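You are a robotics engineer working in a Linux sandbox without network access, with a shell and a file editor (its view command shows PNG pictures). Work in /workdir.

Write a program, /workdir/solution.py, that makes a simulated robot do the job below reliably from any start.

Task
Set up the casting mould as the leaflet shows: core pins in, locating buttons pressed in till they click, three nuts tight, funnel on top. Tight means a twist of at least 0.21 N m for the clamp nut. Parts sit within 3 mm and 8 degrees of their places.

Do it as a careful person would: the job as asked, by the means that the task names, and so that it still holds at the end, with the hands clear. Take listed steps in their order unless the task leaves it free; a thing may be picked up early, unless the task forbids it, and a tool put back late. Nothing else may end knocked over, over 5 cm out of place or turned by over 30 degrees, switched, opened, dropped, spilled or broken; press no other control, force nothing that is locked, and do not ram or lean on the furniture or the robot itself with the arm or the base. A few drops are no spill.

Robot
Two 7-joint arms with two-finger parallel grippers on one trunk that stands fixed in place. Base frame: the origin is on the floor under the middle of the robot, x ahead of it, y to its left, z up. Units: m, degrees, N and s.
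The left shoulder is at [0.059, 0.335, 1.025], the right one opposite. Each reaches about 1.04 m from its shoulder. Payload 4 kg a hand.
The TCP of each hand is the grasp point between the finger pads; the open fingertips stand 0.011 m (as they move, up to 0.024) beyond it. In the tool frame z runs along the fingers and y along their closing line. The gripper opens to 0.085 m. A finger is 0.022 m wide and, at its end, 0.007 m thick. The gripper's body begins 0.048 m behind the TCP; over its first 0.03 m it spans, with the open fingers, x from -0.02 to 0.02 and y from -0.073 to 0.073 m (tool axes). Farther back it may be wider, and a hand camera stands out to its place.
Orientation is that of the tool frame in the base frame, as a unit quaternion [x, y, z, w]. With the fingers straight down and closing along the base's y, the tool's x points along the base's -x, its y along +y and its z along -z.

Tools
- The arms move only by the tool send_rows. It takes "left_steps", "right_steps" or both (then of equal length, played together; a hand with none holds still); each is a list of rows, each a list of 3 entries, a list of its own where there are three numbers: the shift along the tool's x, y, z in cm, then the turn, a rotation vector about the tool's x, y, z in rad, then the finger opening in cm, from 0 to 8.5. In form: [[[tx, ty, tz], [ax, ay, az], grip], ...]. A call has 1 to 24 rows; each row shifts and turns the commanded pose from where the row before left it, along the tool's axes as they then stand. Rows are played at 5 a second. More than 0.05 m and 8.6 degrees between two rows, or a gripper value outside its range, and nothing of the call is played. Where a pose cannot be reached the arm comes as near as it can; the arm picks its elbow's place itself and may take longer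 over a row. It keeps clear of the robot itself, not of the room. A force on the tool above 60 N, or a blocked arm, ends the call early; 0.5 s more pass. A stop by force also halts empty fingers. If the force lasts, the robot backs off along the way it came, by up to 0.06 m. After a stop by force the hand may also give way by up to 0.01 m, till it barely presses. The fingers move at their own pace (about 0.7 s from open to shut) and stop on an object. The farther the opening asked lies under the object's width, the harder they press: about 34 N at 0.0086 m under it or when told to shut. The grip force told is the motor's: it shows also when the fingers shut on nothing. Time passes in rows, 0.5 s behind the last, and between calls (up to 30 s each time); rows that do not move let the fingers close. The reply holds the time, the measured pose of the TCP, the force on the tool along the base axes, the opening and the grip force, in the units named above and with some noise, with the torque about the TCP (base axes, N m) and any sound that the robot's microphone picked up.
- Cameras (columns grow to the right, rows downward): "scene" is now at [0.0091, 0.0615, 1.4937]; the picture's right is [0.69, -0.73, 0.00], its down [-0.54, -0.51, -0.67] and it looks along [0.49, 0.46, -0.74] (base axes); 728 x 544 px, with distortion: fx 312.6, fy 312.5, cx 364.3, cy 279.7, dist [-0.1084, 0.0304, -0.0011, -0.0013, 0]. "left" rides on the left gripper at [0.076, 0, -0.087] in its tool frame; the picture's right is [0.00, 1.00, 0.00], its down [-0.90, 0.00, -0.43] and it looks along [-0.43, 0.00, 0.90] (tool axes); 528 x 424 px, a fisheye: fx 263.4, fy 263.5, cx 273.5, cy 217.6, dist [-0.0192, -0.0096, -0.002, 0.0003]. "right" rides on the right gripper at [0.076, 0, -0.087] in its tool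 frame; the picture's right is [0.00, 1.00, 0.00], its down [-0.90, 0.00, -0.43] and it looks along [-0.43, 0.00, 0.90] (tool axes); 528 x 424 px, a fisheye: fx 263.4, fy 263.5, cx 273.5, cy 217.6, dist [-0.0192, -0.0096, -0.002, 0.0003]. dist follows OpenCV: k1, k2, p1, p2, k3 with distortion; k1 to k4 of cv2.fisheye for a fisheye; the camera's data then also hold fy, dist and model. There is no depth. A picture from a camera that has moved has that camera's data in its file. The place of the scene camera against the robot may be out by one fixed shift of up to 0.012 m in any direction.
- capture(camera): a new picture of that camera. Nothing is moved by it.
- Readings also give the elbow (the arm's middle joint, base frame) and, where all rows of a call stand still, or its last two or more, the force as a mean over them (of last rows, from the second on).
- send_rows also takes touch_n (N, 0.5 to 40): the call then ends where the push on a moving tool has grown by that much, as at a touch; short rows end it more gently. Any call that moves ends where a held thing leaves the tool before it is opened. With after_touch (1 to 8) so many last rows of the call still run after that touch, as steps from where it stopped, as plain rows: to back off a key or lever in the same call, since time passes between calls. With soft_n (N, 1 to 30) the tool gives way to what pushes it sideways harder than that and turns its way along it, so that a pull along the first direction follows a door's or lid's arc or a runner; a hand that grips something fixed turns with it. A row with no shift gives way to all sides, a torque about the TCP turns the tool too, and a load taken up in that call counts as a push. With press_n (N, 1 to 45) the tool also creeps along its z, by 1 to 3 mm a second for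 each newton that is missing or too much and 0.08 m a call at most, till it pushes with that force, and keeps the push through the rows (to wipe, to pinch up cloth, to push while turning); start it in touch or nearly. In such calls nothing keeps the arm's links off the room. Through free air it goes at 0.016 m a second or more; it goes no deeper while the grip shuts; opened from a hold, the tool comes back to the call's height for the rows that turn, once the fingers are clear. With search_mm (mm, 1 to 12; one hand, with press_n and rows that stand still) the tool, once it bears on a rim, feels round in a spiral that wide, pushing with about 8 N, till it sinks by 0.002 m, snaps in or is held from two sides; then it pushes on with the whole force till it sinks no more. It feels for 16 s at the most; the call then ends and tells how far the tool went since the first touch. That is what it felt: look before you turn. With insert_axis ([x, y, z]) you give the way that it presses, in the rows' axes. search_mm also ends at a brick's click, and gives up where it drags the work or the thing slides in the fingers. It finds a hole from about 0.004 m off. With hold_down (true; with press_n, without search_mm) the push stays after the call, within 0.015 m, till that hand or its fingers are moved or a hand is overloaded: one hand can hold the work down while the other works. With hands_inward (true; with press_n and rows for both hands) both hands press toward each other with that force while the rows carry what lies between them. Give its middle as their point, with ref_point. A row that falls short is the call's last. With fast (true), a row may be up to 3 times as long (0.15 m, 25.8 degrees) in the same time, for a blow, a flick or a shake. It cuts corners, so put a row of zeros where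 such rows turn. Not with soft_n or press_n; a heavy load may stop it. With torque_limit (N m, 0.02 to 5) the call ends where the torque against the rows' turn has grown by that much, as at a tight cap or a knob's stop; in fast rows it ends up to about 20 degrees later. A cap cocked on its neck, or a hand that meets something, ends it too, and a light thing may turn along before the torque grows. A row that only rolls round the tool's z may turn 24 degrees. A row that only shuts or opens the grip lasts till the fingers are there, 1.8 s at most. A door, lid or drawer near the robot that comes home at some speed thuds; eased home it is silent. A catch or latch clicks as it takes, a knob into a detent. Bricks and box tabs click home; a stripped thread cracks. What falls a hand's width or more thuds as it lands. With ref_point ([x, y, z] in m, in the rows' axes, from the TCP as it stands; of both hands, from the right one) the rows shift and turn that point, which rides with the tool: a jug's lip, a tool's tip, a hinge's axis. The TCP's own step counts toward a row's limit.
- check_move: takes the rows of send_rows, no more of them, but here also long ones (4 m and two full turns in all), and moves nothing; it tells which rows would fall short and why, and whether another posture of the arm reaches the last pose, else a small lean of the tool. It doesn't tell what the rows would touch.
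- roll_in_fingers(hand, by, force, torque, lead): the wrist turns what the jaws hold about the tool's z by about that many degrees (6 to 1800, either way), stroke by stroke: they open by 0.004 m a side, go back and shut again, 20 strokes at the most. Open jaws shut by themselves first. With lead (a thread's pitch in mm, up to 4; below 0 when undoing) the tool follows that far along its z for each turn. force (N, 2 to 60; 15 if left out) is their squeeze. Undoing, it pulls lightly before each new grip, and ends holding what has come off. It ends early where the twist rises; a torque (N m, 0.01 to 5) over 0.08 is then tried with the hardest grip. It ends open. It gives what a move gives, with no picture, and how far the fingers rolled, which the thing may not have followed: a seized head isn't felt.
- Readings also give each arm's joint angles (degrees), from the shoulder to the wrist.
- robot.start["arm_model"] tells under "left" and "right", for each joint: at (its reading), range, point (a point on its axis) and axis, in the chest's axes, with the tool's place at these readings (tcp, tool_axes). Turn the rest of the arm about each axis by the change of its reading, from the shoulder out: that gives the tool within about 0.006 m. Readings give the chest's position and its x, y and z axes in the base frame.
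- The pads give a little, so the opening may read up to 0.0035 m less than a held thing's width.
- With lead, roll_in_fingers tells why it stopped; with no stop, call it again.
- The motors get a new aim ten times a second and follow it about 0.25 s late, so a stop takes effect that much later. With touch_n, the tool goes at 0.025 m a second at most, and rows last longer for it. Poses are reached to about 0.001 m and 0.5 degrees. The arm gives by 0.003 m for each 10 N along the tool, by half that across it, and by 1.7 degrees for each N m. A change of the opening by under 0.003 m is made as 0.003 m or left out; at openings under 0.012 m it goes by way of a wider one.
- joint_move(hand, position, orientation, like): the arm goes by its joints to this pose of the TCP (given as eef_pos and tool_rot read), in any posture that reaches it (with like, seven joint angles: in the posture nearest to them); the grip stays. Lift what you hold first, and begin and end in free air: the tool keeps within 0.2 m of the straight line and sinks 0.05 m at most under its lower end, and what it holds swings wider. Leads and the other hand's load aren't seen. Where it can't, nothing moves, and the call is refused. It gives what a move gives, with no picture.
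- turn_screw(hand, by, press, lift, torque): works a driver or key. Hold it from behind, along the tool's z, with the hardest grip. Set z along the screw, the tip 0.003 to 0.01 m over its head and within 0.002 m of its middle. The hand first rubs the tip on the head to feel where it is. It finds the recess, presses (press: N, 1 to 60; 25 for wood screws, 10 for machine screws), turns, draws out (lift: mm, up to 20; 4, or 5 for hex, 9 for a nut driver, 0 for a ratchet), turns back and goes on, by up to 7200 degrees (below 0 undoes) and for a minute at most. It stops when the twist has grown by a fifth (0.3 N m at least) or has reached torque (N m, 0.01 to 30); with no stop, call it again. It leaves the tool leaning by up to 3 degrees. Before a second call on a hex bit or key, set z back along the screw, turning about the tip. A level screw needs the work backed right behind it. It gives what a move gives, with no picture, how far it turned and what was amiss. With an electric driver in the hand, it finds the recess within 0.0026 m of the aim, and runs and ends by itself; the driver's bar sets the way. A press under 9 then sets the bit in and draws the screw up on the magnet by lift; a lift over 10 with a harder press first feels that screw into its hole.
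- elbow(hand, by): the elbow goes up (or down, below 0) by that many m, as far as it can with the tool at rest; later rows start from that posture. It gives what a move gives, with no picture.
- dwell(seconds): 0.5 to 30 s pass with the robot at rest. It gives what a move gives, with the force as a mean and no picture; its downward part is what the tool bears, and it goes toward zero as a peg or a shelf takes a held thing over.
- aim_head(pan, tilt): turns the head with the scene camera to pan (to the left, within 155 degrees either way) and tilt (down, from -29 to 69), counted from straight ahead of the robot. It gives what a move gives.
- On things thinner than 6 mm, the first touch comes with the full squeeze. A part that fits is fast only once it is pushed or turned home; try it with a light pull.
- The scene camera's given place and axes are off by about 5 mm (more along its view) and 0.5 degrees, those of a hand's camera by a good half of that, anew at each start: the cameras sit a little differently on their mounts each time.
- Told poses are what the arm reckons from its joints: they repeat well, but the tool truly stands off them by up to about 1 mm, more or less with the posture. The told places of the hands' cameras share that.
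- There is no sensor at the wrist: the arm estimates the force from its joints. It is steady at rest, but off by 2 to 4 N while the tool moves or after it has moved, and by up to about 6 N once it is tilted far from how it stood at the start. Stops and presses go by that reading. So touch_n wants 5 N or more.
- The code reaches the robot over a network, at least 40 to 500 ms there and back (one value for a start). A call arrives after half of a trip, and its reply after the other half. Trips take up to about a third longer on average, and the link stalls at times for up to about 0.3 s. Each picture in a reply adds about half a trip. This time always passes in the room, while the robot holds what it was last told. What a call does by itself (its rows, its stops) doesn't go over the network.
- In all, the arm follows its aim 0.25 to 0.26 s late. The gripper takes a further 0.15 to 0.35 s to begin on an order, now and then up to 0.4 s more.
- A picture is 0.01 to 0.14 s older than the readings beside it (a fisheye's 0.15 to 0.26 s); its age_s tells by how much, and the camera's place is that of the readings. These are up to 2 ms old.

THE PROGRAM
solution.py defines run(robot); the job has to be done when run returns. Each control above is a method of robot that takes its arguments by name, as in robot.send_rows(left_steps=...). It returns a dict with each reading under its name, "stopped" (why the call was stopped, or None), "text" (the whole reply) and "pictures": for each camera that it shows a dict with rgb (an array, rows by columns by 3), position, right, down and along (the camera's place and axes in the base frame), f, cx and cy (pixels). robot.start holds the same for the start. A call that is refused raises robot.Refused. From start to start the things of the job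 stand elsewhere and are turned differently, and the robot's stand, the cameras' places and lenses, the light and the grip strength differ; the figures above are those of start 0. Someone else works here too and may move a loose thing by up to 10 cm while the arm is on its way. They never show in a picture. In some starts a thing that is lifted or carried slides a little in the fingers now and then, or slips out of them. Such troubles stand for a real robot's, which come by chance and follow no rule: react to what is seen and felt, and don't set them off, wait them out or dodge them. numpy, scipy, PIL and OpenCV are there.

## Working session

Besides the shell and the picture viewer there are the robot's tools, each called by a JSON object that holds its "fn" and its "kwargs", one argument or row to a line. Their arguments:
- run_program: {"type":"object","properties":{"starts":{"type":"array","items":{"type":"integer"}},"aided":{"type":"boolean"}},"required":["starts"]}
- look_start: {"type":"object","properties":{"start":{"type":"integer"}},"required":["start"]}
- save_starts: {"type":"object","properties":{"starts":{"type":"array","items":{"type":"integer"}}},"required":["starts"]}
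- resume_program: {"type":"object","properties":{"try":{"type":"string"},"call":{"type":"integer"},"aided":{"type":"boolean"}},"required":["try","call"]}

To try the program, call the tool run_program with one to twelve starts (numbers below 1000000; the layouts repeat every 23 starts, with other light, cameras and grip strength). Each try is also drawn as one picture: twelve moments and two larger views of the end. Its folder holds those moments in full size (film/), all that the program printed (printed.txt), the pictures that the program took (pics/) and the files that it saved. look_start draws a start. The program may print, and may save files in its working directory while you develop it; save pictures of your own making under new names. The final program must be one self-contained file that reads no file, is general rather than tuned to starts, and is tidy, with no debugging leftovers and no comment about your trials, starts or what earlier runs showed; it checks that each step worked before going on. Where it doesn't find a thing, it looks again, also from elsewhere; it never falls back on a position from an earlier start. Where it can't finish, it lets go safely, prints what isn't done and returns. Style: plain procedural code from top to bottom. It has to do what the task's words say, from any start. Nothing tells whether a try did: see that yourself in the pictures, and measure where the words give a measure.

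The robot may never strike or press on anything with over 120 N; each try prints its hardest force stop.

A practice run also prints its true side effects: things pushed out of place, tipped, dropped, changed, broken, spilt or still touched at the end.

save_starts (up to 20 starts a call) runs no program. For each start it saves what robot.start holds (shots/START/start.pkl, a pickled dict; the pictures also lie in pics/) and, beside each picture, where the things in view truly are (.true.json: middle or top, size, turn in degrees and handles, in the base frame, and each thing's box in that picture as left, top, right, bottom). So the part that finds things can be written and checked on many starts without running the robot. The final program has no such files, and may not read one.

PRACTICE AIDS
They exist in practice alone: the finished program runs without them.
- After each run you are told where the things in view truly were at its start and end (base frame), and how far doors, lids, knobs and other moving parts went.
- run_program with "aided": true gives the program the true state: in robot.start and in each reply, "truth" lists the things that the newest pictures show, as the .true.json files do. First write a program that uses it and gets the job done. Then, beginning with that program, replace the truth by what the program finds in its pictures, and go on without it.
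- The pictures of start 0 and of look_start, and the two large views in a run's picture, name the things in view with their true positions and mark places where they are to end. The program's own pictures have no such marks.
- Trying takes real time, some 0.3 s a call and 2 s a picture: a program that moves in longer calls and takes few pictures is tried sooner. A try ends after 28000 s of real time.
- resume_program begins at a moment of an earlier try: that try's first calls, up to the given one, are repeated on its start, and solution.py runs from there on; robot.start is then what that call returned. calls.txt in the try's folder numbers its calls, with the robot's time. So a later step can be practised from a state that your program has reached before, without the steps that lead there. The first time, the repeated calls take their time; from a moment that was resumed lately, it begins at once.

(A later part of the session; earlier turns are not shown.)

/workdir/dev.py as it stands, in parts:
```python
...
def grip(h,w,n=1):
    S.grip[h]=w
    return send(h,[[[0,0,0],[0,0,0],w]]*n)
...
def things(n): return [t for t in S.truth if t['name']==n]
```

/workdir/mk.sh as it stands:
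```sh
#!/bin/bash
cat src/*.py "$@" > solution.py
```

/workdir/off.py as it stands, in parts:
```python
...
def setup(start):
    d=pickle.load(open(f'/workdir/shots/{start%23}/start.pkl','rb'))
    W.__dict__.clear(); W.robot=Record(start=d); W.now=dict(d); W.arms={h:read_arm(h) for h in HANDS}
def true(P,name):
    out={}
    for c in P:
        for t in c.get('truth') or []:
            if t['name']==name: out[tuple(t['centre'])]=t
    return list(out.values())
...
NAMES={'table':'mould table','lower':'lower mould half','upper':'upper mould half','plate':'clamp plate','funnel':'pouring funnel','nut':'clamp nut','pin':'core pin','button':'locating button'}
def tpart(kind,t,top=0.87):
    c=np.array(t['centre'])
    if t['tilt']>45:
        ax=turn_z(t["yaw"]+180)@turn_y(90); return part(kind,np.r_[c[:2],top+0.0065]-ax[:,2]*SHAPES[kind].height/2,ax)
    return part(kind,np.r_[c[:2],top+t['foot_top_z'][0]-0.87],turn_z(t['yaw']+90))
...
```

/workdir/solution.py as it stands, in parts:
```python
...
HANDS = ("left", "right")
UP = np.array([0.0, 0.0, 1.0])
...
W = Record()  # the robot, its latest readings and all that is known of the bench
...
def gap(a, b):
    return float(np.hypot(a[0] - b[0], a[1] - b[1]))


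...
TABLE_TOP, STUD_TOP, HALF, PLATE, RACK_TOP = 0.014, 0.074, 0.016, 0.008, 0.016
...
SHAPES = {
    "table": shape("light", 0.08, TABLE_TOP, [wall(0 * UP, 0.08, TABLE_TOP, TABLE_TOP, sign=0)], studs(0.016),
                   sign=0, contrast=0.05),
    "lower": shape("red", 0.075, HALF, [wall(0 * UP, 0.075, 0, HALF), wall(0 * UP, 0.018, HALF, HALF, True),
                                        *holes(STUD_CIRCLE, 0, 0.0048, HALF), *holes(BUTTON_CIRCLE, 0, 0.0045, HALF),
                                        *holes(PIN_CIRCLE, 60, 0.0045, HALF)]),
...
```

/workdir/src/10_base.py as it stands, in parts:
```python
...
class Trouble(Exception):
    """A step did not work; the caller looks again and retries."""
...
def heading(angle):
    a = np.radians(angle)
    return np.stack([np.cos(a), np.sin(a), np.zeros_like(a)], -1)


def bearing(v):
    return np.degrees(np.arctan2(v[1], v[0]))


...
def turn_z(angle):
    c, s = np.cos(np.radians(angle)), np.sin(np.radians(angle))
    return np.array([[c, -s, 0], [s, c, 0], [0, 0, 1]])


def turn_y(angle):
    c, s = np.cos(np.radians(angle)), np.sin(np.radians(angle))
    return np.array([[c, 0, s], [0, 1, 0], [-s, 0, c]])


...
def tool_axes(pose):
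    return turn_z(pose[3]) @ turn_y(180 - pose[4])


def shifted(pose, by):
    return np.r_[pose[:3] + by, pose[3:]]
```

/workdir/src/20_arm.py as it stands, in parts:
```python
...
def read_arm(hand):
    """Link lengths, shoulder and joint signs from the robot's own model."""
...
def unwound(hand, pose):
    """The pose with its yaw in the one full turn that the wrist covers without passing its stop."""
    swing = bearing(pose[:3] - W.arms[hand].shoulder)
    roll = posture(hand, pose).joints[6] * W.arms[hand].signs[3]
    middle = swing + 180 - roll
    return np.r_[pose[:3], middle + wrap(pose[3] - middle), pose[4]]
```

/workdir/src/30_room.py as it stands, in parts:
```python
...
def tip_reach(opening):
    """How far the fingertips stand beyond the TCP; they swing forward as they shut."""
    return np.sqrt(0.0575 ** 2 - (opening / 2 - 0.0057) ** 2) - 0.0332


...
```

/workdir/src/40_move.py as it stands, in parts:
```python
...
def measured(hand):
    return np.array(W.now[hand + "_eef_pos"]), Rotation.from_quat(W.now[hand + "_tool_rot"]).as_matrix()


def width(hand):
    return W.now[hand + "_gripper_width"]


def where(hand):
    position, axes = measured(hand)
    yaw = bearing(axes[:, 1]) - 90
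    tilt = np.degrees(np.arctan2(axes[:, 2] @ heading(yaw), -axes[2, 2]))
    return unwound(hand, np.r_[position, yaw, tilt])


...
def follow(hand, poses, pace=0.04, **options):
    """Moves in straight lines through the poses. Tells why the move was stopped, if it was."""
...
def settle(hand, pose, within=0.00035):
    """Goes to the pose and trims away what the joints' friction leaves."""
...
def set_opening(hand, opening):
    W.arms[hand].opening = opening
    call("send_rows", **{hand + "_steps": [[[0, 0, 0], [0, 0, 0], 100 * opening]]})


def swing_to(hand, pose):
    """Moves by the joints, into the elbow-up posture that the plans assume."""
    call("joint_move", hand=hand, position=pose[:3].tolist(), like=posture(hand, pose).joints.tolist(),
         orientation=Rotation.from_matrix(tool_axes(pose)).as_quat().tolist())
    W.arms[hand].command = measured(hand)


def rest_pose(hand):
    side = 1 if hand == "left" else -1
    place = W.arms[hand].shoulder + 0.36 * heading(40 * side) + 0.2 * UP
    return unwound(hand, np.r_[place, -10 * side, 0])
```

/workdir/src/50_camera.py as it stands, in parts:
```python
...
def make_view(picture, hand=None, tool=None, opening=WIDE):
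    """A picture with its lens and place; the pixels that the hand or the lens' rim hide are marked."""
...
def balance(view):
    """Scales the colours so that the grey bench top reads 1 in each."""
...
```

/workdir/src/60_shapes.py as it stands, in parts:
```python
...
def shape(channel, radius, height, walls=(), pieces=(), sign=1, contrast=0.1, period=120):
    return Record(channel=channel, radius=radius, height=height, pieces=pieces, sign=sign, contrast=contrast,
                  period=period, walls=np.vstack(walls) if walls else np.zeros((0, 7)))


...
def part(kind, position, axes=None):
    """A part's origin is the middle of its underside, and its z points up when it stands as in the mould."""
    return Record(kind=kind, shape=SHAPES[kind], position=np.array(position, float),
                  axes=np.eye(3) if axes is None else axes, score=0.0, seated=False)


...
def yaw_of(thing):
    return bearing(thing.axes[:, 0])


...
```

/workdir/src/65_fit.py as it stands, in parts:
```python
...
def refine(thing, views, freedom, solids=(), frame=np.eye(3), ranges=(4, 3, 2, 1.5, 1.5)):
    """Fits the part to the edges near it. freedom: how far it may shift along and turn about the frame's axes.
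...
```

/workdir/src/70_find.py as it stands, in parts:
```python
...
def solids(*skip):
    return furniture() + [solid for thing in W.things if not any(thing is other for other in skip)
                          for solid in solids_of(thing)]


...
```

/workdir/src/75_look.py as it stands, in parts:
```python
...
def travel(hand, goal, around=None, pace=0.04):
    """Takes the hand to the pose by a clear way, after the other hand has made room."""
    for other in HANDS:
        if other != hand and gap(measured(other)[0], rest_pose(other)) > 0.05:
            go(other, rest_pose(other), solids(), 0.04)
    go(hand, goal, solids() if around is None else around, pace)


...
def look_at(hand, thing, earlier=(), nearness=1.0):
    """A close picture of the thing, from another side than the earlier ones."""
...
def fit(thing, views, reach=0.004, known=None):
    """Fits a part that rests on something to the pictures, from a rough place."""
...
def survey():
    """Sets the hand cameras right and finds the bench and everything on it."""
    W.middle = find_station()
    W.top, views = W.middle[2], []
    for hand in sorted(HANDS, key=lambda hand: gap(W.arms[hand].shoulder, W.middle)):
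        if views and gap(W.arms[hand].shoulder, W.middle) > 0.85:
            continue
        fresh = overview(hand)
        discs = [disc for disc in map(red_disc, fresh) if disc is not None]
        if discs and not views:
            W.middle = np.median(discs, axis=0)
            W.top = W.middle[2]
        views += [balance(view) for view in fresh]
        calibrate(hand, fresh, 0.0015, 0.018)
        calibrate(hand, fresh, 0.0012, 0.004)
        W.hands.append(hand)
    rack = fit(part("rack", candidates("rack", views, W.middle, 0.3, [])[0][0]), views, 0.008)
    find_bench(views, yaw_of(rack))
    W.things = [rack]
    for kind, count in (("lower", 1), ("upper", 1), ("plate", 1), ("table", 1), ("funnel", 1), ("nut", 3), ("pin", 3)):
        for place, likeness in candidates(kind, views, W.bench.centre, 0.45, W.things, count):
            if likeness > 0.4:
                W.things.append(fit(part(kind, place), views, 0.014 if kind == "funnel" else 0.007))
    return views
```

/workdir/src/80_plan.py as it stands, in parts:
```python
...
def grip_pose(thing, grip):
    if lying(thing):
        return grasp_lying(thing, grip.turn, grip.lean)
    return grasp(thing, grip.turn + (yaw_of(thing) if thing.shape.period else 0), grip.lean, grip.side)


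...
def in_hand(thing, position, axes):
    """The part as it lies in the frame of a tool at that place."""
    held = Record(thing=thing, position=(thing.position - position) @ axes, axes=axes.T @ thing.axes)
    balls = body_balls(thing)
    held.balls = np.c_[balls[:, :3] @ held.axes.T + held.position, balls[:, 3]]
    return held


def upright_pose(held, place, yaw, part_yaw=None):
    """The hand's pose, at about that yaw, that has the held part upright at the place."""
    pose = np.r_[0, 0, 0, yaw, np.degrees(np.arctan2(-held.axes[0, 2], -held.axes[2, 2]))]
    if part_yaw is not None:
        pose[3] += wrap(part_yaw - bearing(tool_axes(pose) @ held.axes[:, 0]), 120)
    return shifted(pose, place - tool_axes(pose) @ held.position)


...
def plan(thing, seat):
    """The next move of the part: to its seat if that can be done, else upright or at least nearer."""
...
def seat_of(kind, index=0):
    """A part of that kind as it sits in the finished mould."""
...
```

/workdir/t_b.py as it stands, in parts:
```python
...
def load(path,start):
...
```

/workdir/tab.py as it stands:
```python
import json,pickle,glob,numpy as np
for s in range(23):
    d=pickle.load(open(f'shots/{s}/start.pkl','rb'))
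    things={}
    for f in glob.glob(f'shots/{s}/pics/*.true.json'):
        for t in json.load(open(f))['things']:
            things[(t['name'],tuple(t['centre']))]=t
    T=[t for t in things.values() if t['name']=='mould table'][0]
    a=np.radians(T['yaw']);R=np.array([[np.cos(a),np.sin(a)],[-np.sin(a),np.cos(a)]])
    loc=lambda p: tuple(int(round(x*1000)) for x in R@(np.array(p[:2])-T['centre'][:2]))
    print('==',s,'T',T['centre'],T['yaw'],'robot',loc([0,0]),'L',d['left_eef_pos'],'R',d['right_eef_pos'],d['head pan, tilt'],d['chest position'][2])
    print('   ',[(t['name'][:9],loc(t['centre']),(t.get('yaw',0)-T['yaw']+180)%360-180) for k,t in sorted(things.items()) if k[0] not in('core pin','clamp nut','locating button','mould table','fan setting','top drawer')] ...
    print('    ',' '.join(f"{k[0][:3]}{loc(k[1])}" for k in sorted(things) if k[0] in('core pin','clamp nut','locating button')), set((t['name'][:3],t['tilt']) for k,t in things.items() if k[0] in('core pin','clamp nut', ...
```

```bash
cd /workdir && python3 tab.py | grep '==' | cut -c1-75; cat > t_plan.py <<'EOF'
from off import *
import json
def world(s):
    setup(s); T={}
    for f in glob.glob(f'/workdir/shots/{s}/pics/*.true.json'):
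        for t in json.load(open(f))['things']: T[(t['name'],tuple(t['centre']))]=t
    W.things=[]; W.top=0.87
    for k,n in NAMES.items():
        for t in T.values():
            if t['name']==n:
                p=tpart(k,t)
                if k=='plate': p.position+=0.0185*heading(t['yaw']-90)
                W.things.append(p)
                if k=='table': yaw=t['yaw']; o=p.position.copy()
    R=turn_z(yaw); W.middle=o
    W.bench=Record(centre=o+R@[-0.14,0.065,0],yaw=yaw,half=np.array([0.3,0.29]),leaflet=(-0.28,0.14,0.105))
    W.things.append(part('rack',o+R@[-0.01,-0.143,0],R))
    W.hands=[h for h in HANDS if gap(W.arms[h].shoulder,the('lower').position)<0.85]
    return R,o
if __name__=='__main__':
  for s in map(int,sys.argv[1:]):
    R,o=world(s); print('==',s,W.hands,end=' ')
    t0=time.time()
    for kind in ('lower','pin','button','upper','plate','nut','funnel'):
        for i,t in enumerate([t for t in W.things if t.kind==kind]):
            seat=seat_of(kind,i); print('|',kind[:3],end=' ')
            for n in range(4):
                try: p=plan(t,seat)
                except Trouble as e: print('FAIL',((t.position-o)@R*1000)[:2],end=' '); break
                print('%s%s%d(%.1f)'%(p.grip.hand[0].upper(),p.goal[:2],p.grip.pose[4],p.cost),end=' ')
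                pose={'seat':upright_pose,'stand':upright_pose,'lay':lying_pose}[p.goal](p.grip.held,p.place,p.yaw)
                t.position=pose[:3]+tool_axes(pose)@p.grip.held.position; t.axes=tool_axes(pose)@p.grip.held.axes
                if p.goal=='seat': break
            t.position,t.axes,t.seated=seat.position,seat.axes,True
    print('%.0fs'%(time.time()-t0))
EOF
python3 t_plan.py 0 1 2 3 4 5 6 7 8 9 10 11 > /tmp/a.txt 2>&1 & python3 t_plan.py 12 13 14 15 16 17 18 19 20 21 22 > /tmp/b.txt 2>&1; wait; cat /tmp/a.txt /tmp/b.txt
```

```text
== 0 T [0.535, 0.39, 0.907] -90.0 robot (390, -535) L [0.3647, 0.4031, 1.16
== 1 T [0.39, -0.535, 0.907] 180.0 robot (390, -535) L [0.3731, -0.0472, 1.
== 2 T [0.619, -0.138, 0.907] -135.0 robot (340, -535) L [0.3716, 0.0598, 1
== 3 T [0.619, -0.138, 0.907] -135.0 robot (340, -535) L [0.4582, 0.0427, 1
== 4 T [0.619, -0.138, 0.907] -135.0 robot (340, -535) L [0.4391, 0.1356, 1
== 5 T [0.619, -0.138, 0.907] -135.0 robot (340, -535) L [0.3574, 0.1182, 1
== 6 T [0.619, -0.138, 0.907] -135.0 robot (340, -535) L [0.4554, 0.0626, 1
== 7 T [0.619, -0.138, 0.907] -135.0 robot (340, -535) L [0.4405, 0.1302, 1
== 8 T [0.6, -0.167, 0.907] -135.0 robot (306, -542) L [0.441, 0.1266, 1.10
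== 9 T [0.599, -0.121, 0.907] -134.0 robot (329, -515) L [0.4328, 0.1545, 1
== 10 T [0.619, -0.138, 0.907] -135.0 robot (340, -535) L [0.3681, 0.0776, 
== 11 T [0.595, -0.132, 0.907] -140.0 robot (371, -484) L [0.3682, 0.0773, 
== 12 T [0.619, -0.138, 0.907] -135.0 robot (340, -535) L [0.4469, 0.1074, 
== 13 T [0.612, -0.139, 0.907] -134.0 robot (325, -537) L [0.45, 0.0944, 1.
== 14 T [0.619, -0.138, 0.907] -135.0 robot (340, -535) L [0.3595, 0.1105, 
== 15 T [0.604, -0.136, 0.907] -133.0 robot (312, -534) L [0.4353, 0.1467, 
== 16 T [0.619, -0.138, 0.907] -135.0 robot (340, -535) L [0.4526, 0.082, 1
== 17 T [0.39, -0.535, 0.907] 180.0 robot (390, -535) L [0.4586, -0.043, 1.
== 18 T [0.619, -0.138, 0.907] -135.0 robot (340, -535) L [0.4501, 0.0949, 
== 19 T [0.615, -0.145, 0.907] -134.0 robot (323, -543) L [0.3635, 0.0989, 
== 20 T [0.619, -0.138, 0.907] -135.0 robot (340, -535) L [0.4395, 0.1345, 
== 21 T [0.619, -0.138, 0.907] -135.0 robot (340, -535) L [0.372, 0.0569, 1
== 22 T [0.535, 0.39, 0.907] -90.0 robot (390, -535) L [0.368, 0.3998, 1.19
== 0 ['left'] | low Lse0(0.0) | pin Lse0(0.0) | pin Lse0(0.7) | pin Lse0(0.0) | but Lla0(1.0) Lst30(2.0) Lse0(0.2) | but Lla0(0.1) Lst45(1.8) Lse0(0.2) | but Lla0(0.1) Lla0(0.0) Lst30(2.0) Lse0(0.2) | upp Lse0(0.0) | pla Lse0(0.7) | nut Lst10(0.5) Lse0(0.0) | nut Lst-10(0.3) Lse0(0.0) | nut Lse0(0.0) | fun Lse0(0.1) 4s
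== 1 ['right'] | low Rse0(0.0) | pin Rse10(0.2) | pin Rse0(0.0) | pin Rse10(0.2) | but Rst30(1.8) Rse0(0.2) | but Rst30(2.5) Rse0(0.2) | but Rla0(0.2) Rst30(2.0) Rse0(0.2) | upp Rse0(0.0) | pla Rse-20(0.9) | nut Rse0(0.0) | nut Rse0(0.0) | nut Rst10(0.4) Rse0(0.0) | fun Rse0(0.1) 3s
== 2 ['left', 'right'] | low Rse-10(0.2) | pin Lse-40(0.9) | pin Rse0(0.1) | pin Rse0(0.1) | but Lst45(2.0) Rse0(0.2) | but Rst45(2.0) Rse0(0.2) | but Rse-10(0.7) | upp Rse-20(0.5) | pla Lse-20(0.9) | nut Rse0(0.1) | nut Rse0(0.0) | nut Rse0(0.1) | fun Rse-10(0.3) 4s
== 3 ['left', 'right'] | low Rse-10(0.2) | pin Rse0(0.0) | pin Rse0(0.1) | pin Rse0(0.0) | but Rst45(2.5) Rse0(0.2) | but Rst30(2.3) Rse0(0.2) | but Rst45(1.9) Rse0(0.2) | upp Rse-20(0.5) | pla Lse30(1.1) | nut Rse0(0.0) | nut Rse0(0.0) | nut Rst-20(0.7) Rse0(0.0) | fun Rse0(0.1) 4s
== 4 ['left', 'right'] | low Rse-10(0.2) | pin Rse0(0.1) | pin Rse0(0.0) | pin Rse0(0.1) | but Rla0(0.3) Rst-45(2.0) Rse0(0.2) | but Rst30(2.2) Rse0(0.2) | but Rla0(0.1) Rla0(0.1) Rst45(2.1) Rse0(0.2) | upp Rse-20(0.5) | pla Lse30(1.1) | nut Rse0(0.0) | nut Rse0(0.2) | nut Rse0(0.0) | fun Rse0(0.2) 4s
== 5 ['left', 'right'] | low Rse-10(0.2) | pin Rse0(0.1) | pin Rse-30(1.2) | pin Rse0(0.0) | but FAIL [-27.07 -97.47] | but Lst45(1.9) Rse0(0.2) | but Rst45(1.9) Rse0(0.2) | upp Rse-20(0.5) | pla Lse-20(0.9) | nut Rse0(0.0) | nut Rse0(0.4) | nut Rse0(0.0) | fun Rse0(0.1) 4s
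== 6 ['left', 'right'] | low Rse-10(0.2) | pin Rse0(0.1) | pin Rse0(0.0) | pin Lse-40(1.9) | but Rst30(2.9) Rse0(0.2) | but Rla0(1.7) Rst45(1.9) Rse0(0.2) | but Rla0(0.3) Rst45(1.9) Rse0(0.2) | upp Rse-20(0.5) | pla Lse-20(1.0) | nut Rse0(0.2) | nut Rst-10(0.5) Rse0(0.0) | nut Rse0(0.0) | fun Rse0(0.1) 10s
== 7 ['left', 'right'] | low Rse-10(0.2) | pin Rse0(0.0) | pin Rse0(0.1) | pin Rse0(0.0) | but Rst30(2.1) Rse0(0.2) | but Lst30(2.0) Rse0(0.2) | but Lst30(2.0) Rse0(0.2) | upp Rse-20(0.5) | pla Lse-20(0.9) | nut Rst10(0.5) Rse0(0.0) | nut Rst10(0.6) Rse0(0.0) | nut Rse0(0.0) | fun Rse0(0.1) 9s
== 8 ['left', 'right'] | low Rse-10(0.2) | pin Rse0(0.3) | pin Rse0(0.0) | pin Rse0(0.2) | but FAIL [-363.26 -162.66] | but FAIL [  74.07 -105.26] | but Rst45(2.0) Rse0(0.2) | upp Rse-20(0.5) | pla Lse-20(0.9) | nut Rse0(0.0) | nut Rst-10(0.4) Rse0(0.0) | nut Rst20(0.7) Rse0(0.0) | fun Rse0(0.1) 6s
== 9 ['left', 'right'] | low Rse-10(0.2) | pin Rse0(0.0) | pin FAIL [ -10.6  -161.77] | pin Rse0(0.1) | but Rla0(1.7) Rst45(2.0) Rse0(0.2) | but Rla0(1.2) Lst30(2.0) Rse0(0.2) | but Rla0(0.2) Rla0(0.1) Rla0(0.1) Rla0(0.1) | upp Rse-20(0.5) | pla Lse-20(0.9) | nut Rse0(0.2) | nut Rst10(0.5) Rse0(0.0) | nut Rse0(0.0) | fun Rse0(0.1) 10s
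== 10 ['left', 'right'] | low Rse-10(0.2) | pin Rse0(0.0) | pin Rse0(0.1) | pin Rse0(0.0) | but Rla-60(3.5) Rla0(0.2) Lst30(1.9) Rse0(0.2) | but Rst45(2.1) Rse0(0.2) | but Lst30(1.9) Rse0(0.2) | upp Rse-20(0.5) | pla Lse-20(0.9) | nut Rse0(0.0) | nut Rse0(0.0) | nut Rst10(0.4) Rse0(0.0) | fun Rse20(0.5) 6s
== 11 ['left', 'right'] | low Rse-10(0.2) | pin Rse0(0.1) | pin Rse0(0.0) | pin Rse10(0.4) | but Lst30(2.1) Rse0(0.2) | but Lst30(1.9) Rse0(0.2) | but FAIL [ -40.02 -179.58] | upp Rse-20(0.5) | pla Lse-30(1.1) | nut FAIL [ -5.15 294.12] | nut Rse0(0.0) | nut Rse0(0.1) | fun Rse-20(0.6) 4s
== 12 ['left', 'right'] | low Rse-10(0.2) | pin Lse30(0.7) | pin Rse0(0.0) | pin Rse0(0.0) | but Rst-45(2.1) Rse0(0.2) | but Rst30(1.9) Rse0(0.2) | but Lst-60(2.2) Rse0(0.2) | upp Rse-20(0.5) | pla Lse-20(0.9) | nut Rst10(0.6) Rse0(0.0) | nut Rse0(0.0) | nut Rse0(0.0) | fun Rse0(0.1) 4s
== 13 ['left', 'right'] | low Rse-10(0.2) | pin Rse0(0.0) | pin Rse0(0.1) | pin Rse0(0.0) | but Lst45(2.0) Rse0(0.2) | but Rla15(2.3) Rst-45(2.0) Rse0(0.2) | but Rst45(2.0) Rse0(0.2) | upp Rse-20(0.5) | pla Lse-20(0.9) | nut Rse0(0.0) | nut Rst10(0.6) Rse0(0.0) | nut Rst10(0.4) Rse0(0.0) | fun Rse0(0.1) 6s
== 14 ['left', 'right'] | low Rse-10(0.2) | pin Rse0(0.1) | pin Rse0(0.0) | pin Rse0(0.1) | but Lla-30(3.1) Rla0(0.2) Rla0(0.2) Rla0(0.2) | but Lst30(1.9) Rse0(0.2) | but Rla0(0.7) Rst45(1.9) Rse0(0.2) | upp Rse-20(0.5) | pla Lse-20(0.9) | nut Rse0(0.1) | nut Rse0(0.1) | nut Rst10(0.5) Rse0(0.0) | fun Rse0(0.1) 6s
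== 15 ['left', 'right'] | low Rse-10(0.2) | pin Rse0(0.1) | pin Rse0(0.0) | pin Rse0(0.1) | but Rse0(0.9) | but FAIL [ -38.4 -169. ] | but Rla-15(1.3) Rst45(1.9) Rse0(0.2) | upp Rse-20(0.5) | pla Lse-30(1.1) | nut Rst10(0.5) Rse0(0.0) | nut Rse0(0.5) | nut Rse0(0.0) | fun Rse0(0.1) 4s
== 16 ['left', 'right'] | low Rse-10(0.2) | pin Rse-30(1.2) | pin Rse0(0.1) | pin Rse0(0.1) | but Lst45(2.3) Rse0(0.2) | but Rst-45(2.0) Rse0(0.2) | but Rst30(2.1) Rse0(0.2) | upp Rse-20(0.5) | pla Lse-20(0.9) | nut Rse0(0.0) | nut Rse0(0.3) | nut Rse0(0.0) | fun Rse0(0.1) 6s
== 17 ['right'] | low Rse0(0.0) | pin Rse0(0.1) | pin Rse0(0.1) | pin Rse-10(0.2) | but Rst30(2.3) Rse0(0.2) | but Rst30(2.0) Rse0(0.2) | but Rla0(0.2) Rst45(1.8) Rse0(0.2) | upp Rse0(0.0) | pla Rse0(0.7) | nut Rse0(0.0) | nut Rse0(0.0) | nut Rst10(0.3) Rse0(0.0) | fun Rse0(0.1) 4s
== 18 ['left', 'right'] | low Rse-10(0.2) | pin Rse20(1.2) | pin Rse0(0.0) | pin Rse-10(0.3) | but Rst30(1.9) Rse0(0.2) | but Rst30(2.0) Rse0(0.2) | but Rst30(1.9) Rse0(0.2) | upp Rse-20(0.5) | pla FAIL [-370.61   41.94] | nut Rse0(0.0) | nut Rse0(0.1) | nut Rse0(0.2) | fun Rse0(0.1) 5s
== 19 ['left', 'right'] | low Rse-10(0.2) | pin Rse0(0.0) | pin Rse0(0.0) | pin Rse0(0.0) | but Lla0(0.9) Lst45(2.0) Rse0(0.2) | but Rst30(2.9) Rse0(0.2) | upp Rse-20(0.5) | pla Lse-20(0.9) | nut Rse0(0.0) | nut Rse0(0.0) | nut Rse0(0.0) | fun Rse10(0.3) 5s
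== 20 ['left', 'right'] | low Rse-10(0.2) | pin Rse-30(1.3) | pin Rse0(0.0) | pin Rse-10(0.7) | but Lst30(2.0) Rse0(0.2) | but Rst45(1.9) Rse0(0.2) | upp Rse-20(0.5) | pla Lse-20(0.9) | nut Rse0(0.4) | nut Rse0(0.1) | nut Rse0(0.0) | fun Rse0(0.1) 5s
== 21 ['left', 'right'] | low Rse-10(0.2) | pin Rse0(0.0) | pin Rse0(0.0) | pin Rse0(0.1) | but Rst45(2.0) Rse0(0.2) | but Rst30(2.3) Rse0(0.2) | but Rla0(0.3) Rst45(1.9) Rse0(0.2) | upp Rse-20(0.5) | pla Lse-20(0.9) | nut Rse0(0.0) | nut Rse0(0.1) | nut Rst20(0.7) Rse0(0.0) | fun Rse0(0.1) 6s
== 22 ['left'] | low Lse0(0.0) | pin Lse0(0.7) | pin Lse0(0.0) | pin Lse0(0.0) | but Lla0(0.2) Lst45(1.8) Lse0(0.2) | but Lla0(0.1) Lst45(1.8) Lse0(0.2) | but Lla0(0.1) Lla0(0.0) Lst30(2.0) Lse0(0.2) | upp Lse0(0.0) | pla Lse0(0.7) | nut Lse0(0.2) | nut Lst20(0.6) Lse0(0.0) | nut Lst20(0.5) Lse0(0.0) | fun Lse0(0.1) 6s
```

```bash
cd /workdir && sed -i 's/fit(part("rack", candidates("rack", views, W.middle, 0.3, \[\])\[0\]\[0\]), views, 0.008)/fit(part("rack", candidates("rack", views, W.middle, 0.3, [])[0][0]), views, 0.03)/' src/75_look.py && cat > src/85_handle.py <<'EOF'


# ---------------------------------------------------------------- picking and placing

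def update(thing, fitted):
    vars(thing).update(position=fitted.position, axes=fitted.axes, score=fitted.score)


def follow_hand(hand):
    """The held part, moved to where the hand now has it."""
    held, (position, axes) = W.arms[hand].held, measured(hand)
    held.thing.position, held.thing.axes = position + axes @ held.position, axes @ held.axes
    return held.thing


def look_in_hand(hand):
    """Sees how the part really lies in the fingers."""
    view, thing = balance(capture(hand)), follow_hand(hand)
    position, axes = measured(hand)
    freedom = [0.002, 0.0005, 0.001, 1, 3, 2 * (thing.shape.period > 0)]
    update(thing, refine(thing, [view], freedom, frame=turn_z(where(hand)[3])))
    W.arms[hand].held = in_hand(thing, position, axes)
    return view


def pick(thing, grip):
    hand, arm = grip.hand, W.arms[grip.hand]
    arm.opening = grip.opening
    travel(hand, shifted(grip.pose, HOVER * UP))
    view = balance(capture(hand))
    update(thing, refine(thing, [view], [0.003, 0.003, 0, 0, 0, 2 * (thing.shape.period > 0)]))
    pose = unwound(hand, grip_pose(thing, grip)[0])
    follow(hand, [shifted(pose, HOVER * UP)])
    if follow(hand, [pose], touch_n=7):
        raise Trouble("the fingers met something on their way down to the %s" % thing.kind)
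    settle(hand, pose)
    set_opening(hand, max(grip.width - 0.012, 0))
    arm.held = in_hand(thing, *measured(hand))
    follow(hand, [shifted(pose, 0.02 * UP)], pace=0.01)
EOF
cat > devtail.py <<'EOF'

import pickle,time,os
PICS=[]; TAG=['']; CALLS=[0]
_call=call
def call(control,**a):
    CALLS[0]+=1
    return _call(control,**a)
def capture(hand):
    call("dwell", seconds=0.5); CALLS[0]+=1
    o=W.robot.capture(camera=hand); c=dict(o['pictures'][hand])
    a=W.arms[hand]
    c.update(hand=hand,tag=TAG[0],truth=o.get('truth'),tool=measured(hand),width=width(hand),q=W.now[hand+'_joint angles'],pose=where(hand),time=W.now['time'],fix=a.camera_fix,top=getattr(W,'top',None),
       held=a.held and (a.held.thing.kind,a.held.position,a.held.axes),things=[(t.kind,t.position,t.axes,t.seated) for t in W.things])
    PICS.append(c)
    return make_view(o["pictures"][hand], hand, measured(hand), width(hand))
def dump():
    pickle.dump(PICS,open('pics.pkl','wb'))
def save(name):
    call("dwell", seconds=0.5)
    d={k:v for k,v in vars(W).items() if k not in('robot','now')}; d['now']={k:v for k,v in W.now.items() if k!='pictures'}
    pickle.dump(d,open('state_%s.pkl'%name,'wb')); print('[saved %s at t=%.2f]'%(name,W.now['time']))
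def restore(robot,path):
    vars(W).update(pickle.load(open(path,'rb'))); W.robot=robot; W.now.update(robot.start)
    for t in W.things: t.shape=SHAPES[t.kind]
def begin(robot):
    W.robot,W.now,W.bench,W.things,W.hands=robot,dict(robot.start),None,[],[]
    W.arms={h:read_arm(h) for h in HANDS}
    for h in HANDS: W.arms[h].command=measured(h)
NAMES={'table':'mould table','lower':'lower mould half','upper':'upper mould half','plate':'clamp plate','funnel':'pouring funnel','nut':'clamp nut','pin':'core pin','button':'locating button'}
def truths(kind):
    out={}
    for c in [W.robot.start]+PICS:
        for t in c.get('truth') or []:
            if t['name']==NAMES[kind]: out[tuple(t['centre'])]=t
    return list(out.values())
def tpart(kind,t):
    c=np.array(t['centre'])
    if t['tilt']>45:
        ax=turn_z(t["yaw"]+180)@turn_y(90); return part(kind,np.r_[c[:2],W.top+0.0065]-ax[:,2]*SHAPES[kind].height/2,ax)
    return part(kind,np.r_[c[:2],W.top+t['foot_top_z'][0]-0.87],turn_z(t['yaw']+90))
def tnow(kind):
    return [(t['centre'],t['yaw'],t['tilt']) for t in (W.now.get('truth') or [])+(PICS[-1].get('truth') or [] if PICS else []) if t['name']==NAMES[kind]]
def st(hand,msg=''):
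    p=where(hand); print(msg,p*[1000,1000,1000,1,1],'w%.1f'%(width(hand)*1000),'F',np.array(W.now[hand+'_contact_force']),'T',np.round(W.now[hand+'_torque'],2).tolist(),W.now.get('stopped') or '')
np.set_printoptions(suppress=True,linewidth=200,precision=1)
EOF
cat > e6.py <<'EOF'
def run(robot):
    begin(robot)
    try:
        for h in HANDS: swing_to(h,rest_pose(h))
        TAG[0]='over'; survey(); print('top',W.top); W.top=0.87
        W.things=[W.things[0]]; W.things[0].position[2]=0.87
        for k in NAMES:
            for t in truths(k):
                p=tpart(k,t)
                if k=='plate': p.position+=0.0185*heading(t['yaw']-90)
                W.things.append(p)
        T=the('table'); R=turn_z(yaw_of(T)-90); o=T.position
        W.bench=Record(centre=o+R@[-0.14,0.065,0],yaw=yaw_of(T)-90,half=np.array([0.3,0.29]),leaflet=(-0.28,0.14,0.105))
        save('a')
        L=the('lower'); p=plan(L,seat_of('lower')); h=p.grip.hand
        TAG[0]='table'; V=[]
        for k in range(2): V.append(look_at(h,T,V))
        update(T,fit(T,V,0.004)); print('table',T.position*1000,yaw_of(T),T.score)
        TAG[0]='lower'; v=look_at(h,L); update(L,fit(L,[v],0.05)); print('lower',L.position*1000,yaw_of(L),L.score)
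        p=plan(L,seat_of('lower')); print(p.grip.pose,p.grip.width,p.grip.turn,p.grip.side)
        pick(L,p.grip); st(h,'picked'); print(L.position*1000,yaw_of(L),L.score)
        a=W.arms[h]; print(a.held.position*1000,a.held.axes.round(3).tolist())
        look_in_hand(h); print(a.held.position*1000,a.held.axes.round(3).tolist(),L.score)
        seat=seat_of('lower'); pose=unwound(h,upright_pose(a.held,seat.position,p.yaw,yaw_of(seat)))
        rise=STUD_TOP-TABLE_TOP
        travel(h,shifted(pose,(rise+0.006)*UP),solids(L)); st(h,'above')
        look_in_hand(h); print(a.held.position*1000,a.held.axes.round(3).tolist(),L.score)
        pose=unwound(h,upright_pose(a.held,seat.position,p.yaw,yaw_of(seat)))
        settle(h,shifted(pose,(rise+0.002)*UP)); st(h,'settled'); print(pose*[1000,1000,1000,1,1])
        save('b')
        for dz in (-0.004,-0.01,-0.025,-0.045,-0.064):
            s=follow(h,[shifted(pose,(rise+dz)*UP)],pace=0.004,touch_n=8); st(h,dz)
            if s: break
        print(W.now['text'])
        set_opening(h,p.grip.opening); a.held=None; st(h,'open')
        follow(h,[shifted(where(h),0.07*UP)]); capture(h); print(tnow('lower'),tnow('table'))
        update(L,seat); L.seated=True
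        save('c')
    finally: dump()
EOF
./mk.sh devtail.py e6.py && python3 -c "import solution"
```

```text
(no output)
```

{"fn": "run_program", "kwargs": {
  "starts": [22],
  "aided": true
}}

```text
start 22: the program crashed; ended at 72 s after 40 calls; force stops 0; side effects: none; picture: runs/012_start22/film.png
truly, at the start (base frame, m): mould table middle [0.535, 0.39, 0.907], turned -90.0 degrees; lower mould half middle [0.435, 0.56, 0.878], turned -70.0 degrees; core pin middle [0.343, 0.421, 0.882], turned -126.0 degrees; core pin middle [0.516, 0.279, 0.882], turned 46.0 degrees; core pin middle [0.388, 0.25, 0.882], turned 68.0 degrees; upper mould half middle [0.613, 0.57, 0.878], turned -105.0 degrees; clamp plate middle [0.433, 0.73, 0.874], turned -87.0 degrees; pouring funnel middle [0.653, 0.341, 0.893], turned -84.0 degrees; locating button middle [0.346, 0.723, 0.877], turned -92.0 degrees; locating button middle [0.428, 0.288, 0.877], turned -37.0 degrees; locating button middle [0.619, 0.255, 0.877], turned 167.0 degrees; clamp nut middle [0.73, 0.304, 0.877], turned 48.0 degrees; clamp nut middle [0.818, 0.334, 0.877], turned -10.0 degrees; clamp nut middle [0.801, 0.248, 0.877], turned -68.0 degrees; fan setting middle [0.581, -0.1, 0.807], turned -90.0 degrees
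truly, at the end (base frame, m): mould table middle [0.535, 0.39, 0.907], turned -90.0 degrees; lower mould half middle [0.442, 0.57, 0.878], turned -69.0 degrees; core pin middle [0.343, 0.421, 0.882], turned -126.0 degrees; core pin middle [0.516, 0.279, 0.882], turned 46.0 degrees; core pin middle [0.388, 0.25, 0.882], turned 68.0 degrees; upper mould half middle [0.613, 0.57, 0.878], turned -105.0 degrees; clamp plate middle [0.433, 0.73, 0.874], turned -87.0 degrees; pouring funnel middle [0.653, 0.341, 0.893], turned -84.0 degrees; locating button middle [0.346, 0.723, 0.877], turned -92.0 degrees; locating button middle [0.428, 0.288, 0.877], turned -37.0 degrees; locating button middle [0.619, 0.255, 0.877], turned 167.0 degrees; clamp nut middle [0.73, 0.304, 0.877], turned 48.0 degrees; clamp nut middle [0.818, 0.334, 0.877], turned -10.0 degrees; clamp nut middle [0.801, 0.248, 0.877], turned -68.0 degrees; top drawer middle [0.543, 0.53, 0.738], slid to 0.0 (shut 0.0, open 0.445); leaflet middle [0.801, 0.6, 1.003], turned -90.0 degrees
truly, parts that move: top drawer slides from 0 (shut) to 445 (open) mm: 0 at the start, 0 to 0 on the way, 0 at the end; second drawer slides from 0 (shut) to 445 (open) mm: 0 at the start, 0 to 0 on the way, 0 at the end
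top 0.8706518525539513
[saved a at t=43.00]
table [534.3 390.7 870. ] -0.04554623713089812 0.48616734577535603
lower [434.2 560.4 870. ] 19.934491569476133 0.6440111224401954
[  0.4   0.6   0.9 169.9   0. ] 0.061389342411183795 150.0 -1
picked [441.6 603.3 916.2 169.9   0. ] w58.7 F [-0.5  0.3 -4.5] T [0.14, -0.06, 0.0] 
[434.3 559.4 870. ] 19.971810991235262 0.5332339243380094
[ 0.4 44.8 26.9] [[0.865, -0.501, 0.002], [-0.501, -0.865, -0.004], [0.004, 0.003, -1.0]]
[-1.1 44.8 28.3] [[0.874, -0.485, 0.006], [-0.485, -0.874, 0.013], [-0.001, -0.014, -1.0]] 0.4155700202442976
Traceback (most recent call last):
  File "solution.py", line 1379, in run
    travel(h,shifted(pose,(rise+0.006)*UP),solids(L)); st(h,'above')
    ~~~~~~^^^^^^^^^^^^^^^^^^^^^^^^^^^^^^^^^^^^^^^^^^^
  File "solution.py", line 925, in travel
    go(hand, goal, solids() if around is None else around, pace)
    ~~^^^^^^^^^^^^^^^^^^^^^^^^^^^^^^^^^^^^^^^^^^^^^^^^^^^^^^^^^^
  File "solution.py", line 935, in go
    raise Trouble("the %s hand did not get there: %s" % (hand, stopped or "it fell short"))
<run_path>.Trouble: the left hand did not get there: stopped in row 5 (left hand): the held thing left the tool; the commanded pose is now the measured one
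```

View /workdir/runs/012_start22/film.png

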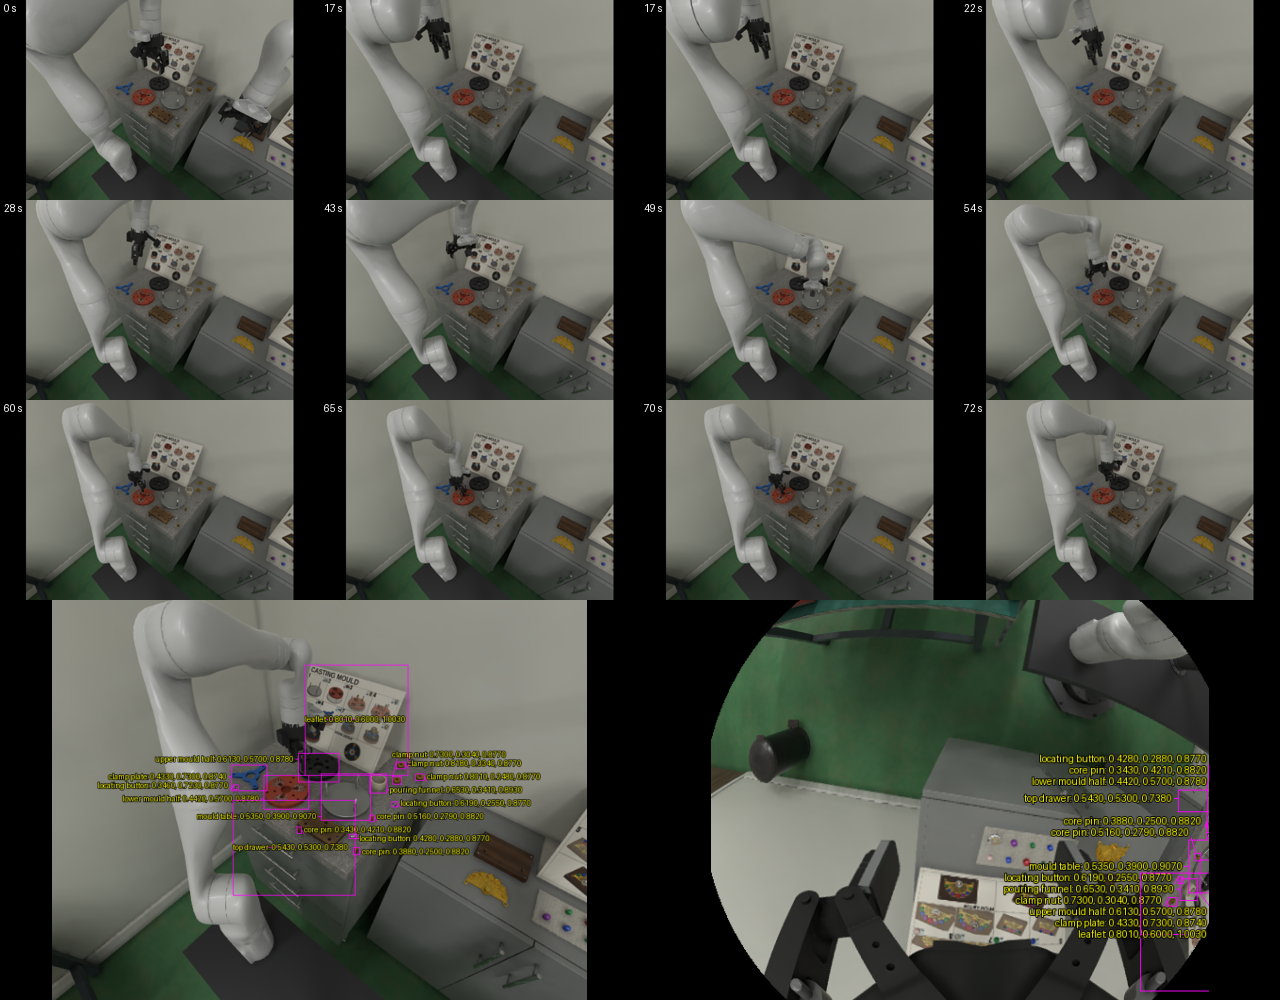

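```bash
cd /workdir && ls runs/012_start22 runs/012_start22/pics && tail -22 runs/012_start22/calls.txt | cut -c1-260
```

```text
runs/012_start22:
calls.txt
film
film.png
pics
pics.pkl
printed.txt
solution.py
state_a.pkl

runs/012_start22/pics:
000_left.json
000_left.png
000_right.json
000_right.png
000_scene.json
000_scene.png
004_scene.json
004_scene.png
007_left.json
007_left.png
011_left.json
011_left.png
015_left.json
015_left.png
018_left.json
018_left.png
023_left.json
023_left.png
027_left.json
027_left.png
031_left.json
031_left.png
035_left.json
035_left.png
048_left.json
048_left.png
19 46.7 s capture
20 48.9 s send_rows
21 50.0 s dwell
22 50.1 s capture
23 53.0 s send_rows
24 54.1 s dwell
25 54.1 s capture
26 58.7 s send_rows
27 59.8 s dwell
28 59.9 s capture
29 60.7 s send_rows
30 62.7 s send_rows
31 63.5 s send_rows
32 64.3 s send_rows
33 65.1 s send_rows
34 65.9 s send_rows
35 66.7 s send_rows
36 67.9 s send_rows
37 69.1 s send_rows
38 70.2 s dwell
39 70.3 s capture
40 72.1 s send_rows
```

View /workdir/v/a.png

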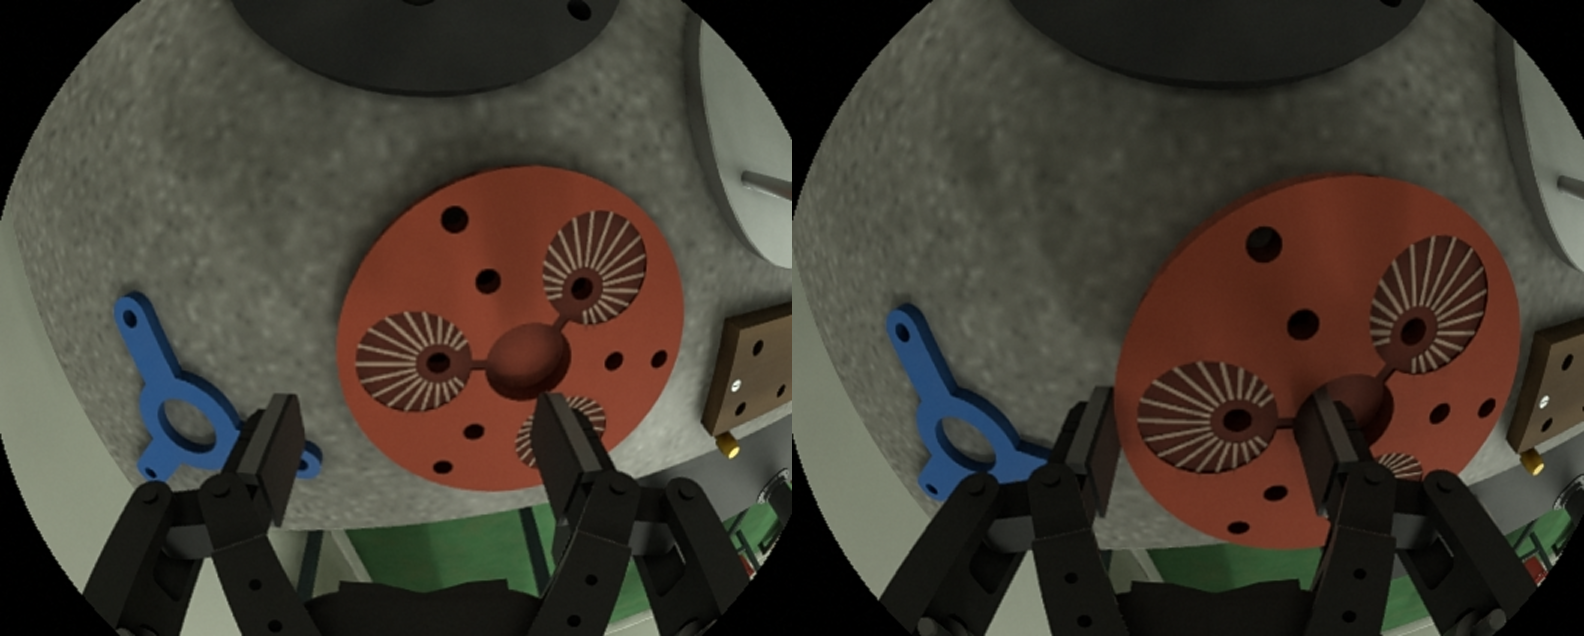

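```bash
cd /workdir && cat > e7.py <<'EOF'
def run(robot):
    restore(robot,'/workdir/runs/012_start22/state_a.pkl')
    try:
        L=the('lower'); p=plan(L,seat_of('lower')); h=p.grip.hand; a=W.arms[h]; g=p.grip
        a.opening=g.opening; travel(h,shifted(g.pose,HOVER*UP))
        v=balance(capture(h)); update(L,fit(L,[v],0.03)); print(L.position*1000,L.score)
        pose=unwound(h,grip_pose(L,g)[0]); follow(h,[shifted(pose,HOVER*UP),pose]); st(h,'at'); print(pose*[1000,1000,1000,1,1])
        for k in range(3): call('dwell',seconds=0.5); st(h,'dw')
        follow(h,[shifted(pose,-0.012*UP)],pace=0.001,touch_n=6); st(h,'touch'); call('dwell',seconds=0.5); st(h,'dw')
        print('tip',(measured(h)[0][2]-tip_reach(width(h))-0.87)*1000)
        z=measured(h)[0][2]+tip_reach(0.059)-tip_reach(width(h))+0.0015
        pose[2]=z; follow(h,[pose]); st(h,'back')
        set_opening(h,0); st(h,'shut'); print(W.now[h+'_grip_force'])
        a.held=in_hand(L,*measured(h))
        def see(m):
            look_in_hand(h); st(h,m); print('   ',a.held.position*1000,(a.held.axes[:,2]*57.3),'%.2f'%bearing(a.held.axes[:,0]),'%.2f'%L.score)
        see('held')
        follow(h,[shifted(pose,0.01*UP)],pace=0.005); see('up')
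        call('dwell',seconds=8); see('wait')
        for pace in (0.01,0.02,0.04):
            follow(h,[shifted(pose,0.08*UP),shifted(pose,0.01*UP)],pace=pace); see(pace)
        p2=pose+[0,0,0.01,25,0]
        follow(h,[p2,shifted(pose,0.01*UP)],pace=0.04); see('turn')
    finally: dump()
EOF
./mk.sh devtail.py e7.py
```

```text
(no output)
```

{"fn": "resume_program", "kwargs": {
  "try": "012_start22",
  "call": 16,
  "aided": true
}}

```text
start 22: the program ran to its end; ended at 85 s after 31 calls; force stops 0; side effects: mould lower is still touched; picture: runs/013_start22/film.png
truly, at the start (base frame, m): mould table middle [0.535, 0.39, 0.907], turned -90.0 degrees; lower mould half middle [0.435, 0.56, 0.878], turned -70.0 degrees; core pin middle [0.343, 0.421, 0.882], turned -126.0 degrees; core pin middle [0.516, 0.279, 0.882], turned 46.0 degrees; core pin middle [0.388, 0.25, 0.882], turned 68.0 degrees; upper mould half middle [0.613, 0.57, 0.878], turned -105.0 degrees; clamp plate middle [0.433, 0.73, 0.874], turned -87.0 degrees; pouring funnel middle [0.653, 0.341, 0.893], turned -84.0 degrees; locating button middle [0.346, 0.723, 0.877], turned -92.0 degrees; locating button middle [0.428, 0.288, 0.877], turned -37.0 degrees; locating button middle [0.619, 0.255, 0.877], turned 167.0 degrees; clamp nut middle [0.73, 0.304, 0.877], turned 48.0 degrees; clamp nut middle [0.818, 0.334, 0.877], turned -10.0 degrees; clamp nut middle [0.801, 0.248, 0.877], turned -68.0 degrees; fan setting middle [0.581, -0.1, 0.807], turned -90.0 degrees
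truly, at the end (base frame, m): mould table middle [0.535, 0.39, 0.907], turned -90.0 degrees; lower mould half middle [0.439, 0.567, 0.878], turned -70.0 degrees; core pin middle [0.343, 0.421, 0.882], turned -126.0 degrees; core pin middle [0.516, 0.279, 0.882], turned 46.0 degrees; core pin middle [0.388, 0.25, 0.882], turned 68.0 degrees; upper mould half middle [0.613, 0.57, 0.878], turned -105.0 degrees; clamp plate middle [0.433, 0.73, 0.874], turned -87.0 degrees; pouring funnel middle [0.653, 0.341, 0.893], turned -84.0 degrees; locating button middle [0.346, 0.723, 0.877], turned -92.0 degrees; locating button middle [0.428, 0.288, 0.877], turned -37.0 degrees; locating button middle [0.619, 0.255, 0.877], turned 167.0 degrees; clamp nut middle [0.73, 0.304, 0.877], turned 48.0 degrees; clamp nut middle [0.818, 0.334, 0.877], turned -10.0 degrees; clamp nut middle [0.801, 0.248, 0.877], turned -68.0 degrees; top drawer middle [0.543, 0.53, 0.738], slid to 0.0 (shut 0.0, open 0.445); second drawer middle [0.543, 0.53, 0.592], slid to 0.0 (shut 0.0, open 0.445)
truly, parts that move: top drawer slides from 0 (shut) to 445 (open) mm: 0 at the start, 0 to 0 on the way, 0 at the end; second drawer slides from 0 (shut) to 445 (open) mm: 0 at the start, 0 to 0 on the way, 0 at the end
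[434.4 559.6 870. ] 0.5560426995111344
at [442.7 603.  897.4 170.1  -0.2] w75.2 F [-0.1  0.   0.9] T [0.11, -0.04, -0.08] 
[442.2 603.2 896.6 169.9   0. ]
dw [441.8 603.8 897.2 170.1  -0.2] w75.2 F [-0.6  0.5 -0.1] T [-0.01, -0.04, -0.1] 
dw [441.8 603.8 897.2 170.1  -0.2] w75.2 F [-0.6  0.5 -0.2] T [-0.02, -0.03, -0.1] 
dw [441.8 603.8 897.2 170.1  -0.2] w75.2 F [-0.5  0.4 -0.2] T [0.0, -0.04, -0.11] 
touch [442.  603.6 890.4 170.1  -0.2] w75.6 F [0.  1.9 2.4] T [-0.16, 0.02, 0.03] stopped in row 12 (left hand): the force on the tool changed by as much as was asked; the commanded pose now lies on the row's line, as far along as the tool got
dw [442.  603.6 890.4 170.1  -0.2] w75.6 F [-0.1  1.6  2.1] T [-0.13, 0.04, 0.03] 
tip 5.894235149198179
back [443.  603.  895.9 169.6   0.3] w75.2 F [ 0.9  2.1 -1.4] T [-0.13, 0.15, -0.04] 
shut [442.1 603.2 897.  169.7   0.1] w58.7 F [0.4 1.6 3.6] T [-0.03, 0.19, -0.02] 
20.1
held [442.1 603.2 897.  169.7   0. ] w58.7 F [0.4 1.7 3.7] T [-0.03, 0.18, -0.02] 
    [-1.  44.7 27.7] [  0.1   0.6 -57.3] -29.62 0.42
up [442.1 603.  906.  169.7   0.1] w58.7 F [-1.3  1.1 -3.8] T [0.0, -0.19, 0.05] 
    [-0.9 44.7 27.8] [  0.3   0.6 -57.3] -29.73 0.41
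wait [442.1 603.  906.  169.7   0.1] w58.7 F [-1.3  1.  -3.8] T [0.01, -0.19, 0.03] 
    [-1.  44.7 28. ] [  0.3   0.5 -57.3] -29.81 0.39
0.01 [442.6 602.6 973.5 169.8   0.2] w0.0 F [-0.8 -0.2 -0.7] T [0.12, -0.07, -0.09] 
    [-0.8 44.7 28. ] [  0.4   0.7 -57.3] -30.62 0.04
0.02 [442.2 603.1 909.3 169.8  -0.1] w0.0 F [-2.1  0.6  7.5] T [0.04, -0.09, -0.02] 
    [-0.7 44.7 28.1] [  1.    0.8 -57.3] -30.62 0.02
0.04 [442.6 602.3 909.5 169.8  -0.2] w0.0 F [-1.5  2.2  6. ] T [-0.22, -0.09, 0.02] 
    [-1.2 44.6 28.2] [  2.1   0.9 -57.3] -31.06 0.03
turn [443.1 601.9 909.4 170.1  -0.1] w0.0 F [0.4 0.  6.9] T [-0.24, 0.25, 0.05] 
    [-2.2 44.6 27.9] [  2.5   0.9 -57.2] -31.05 0.02
```

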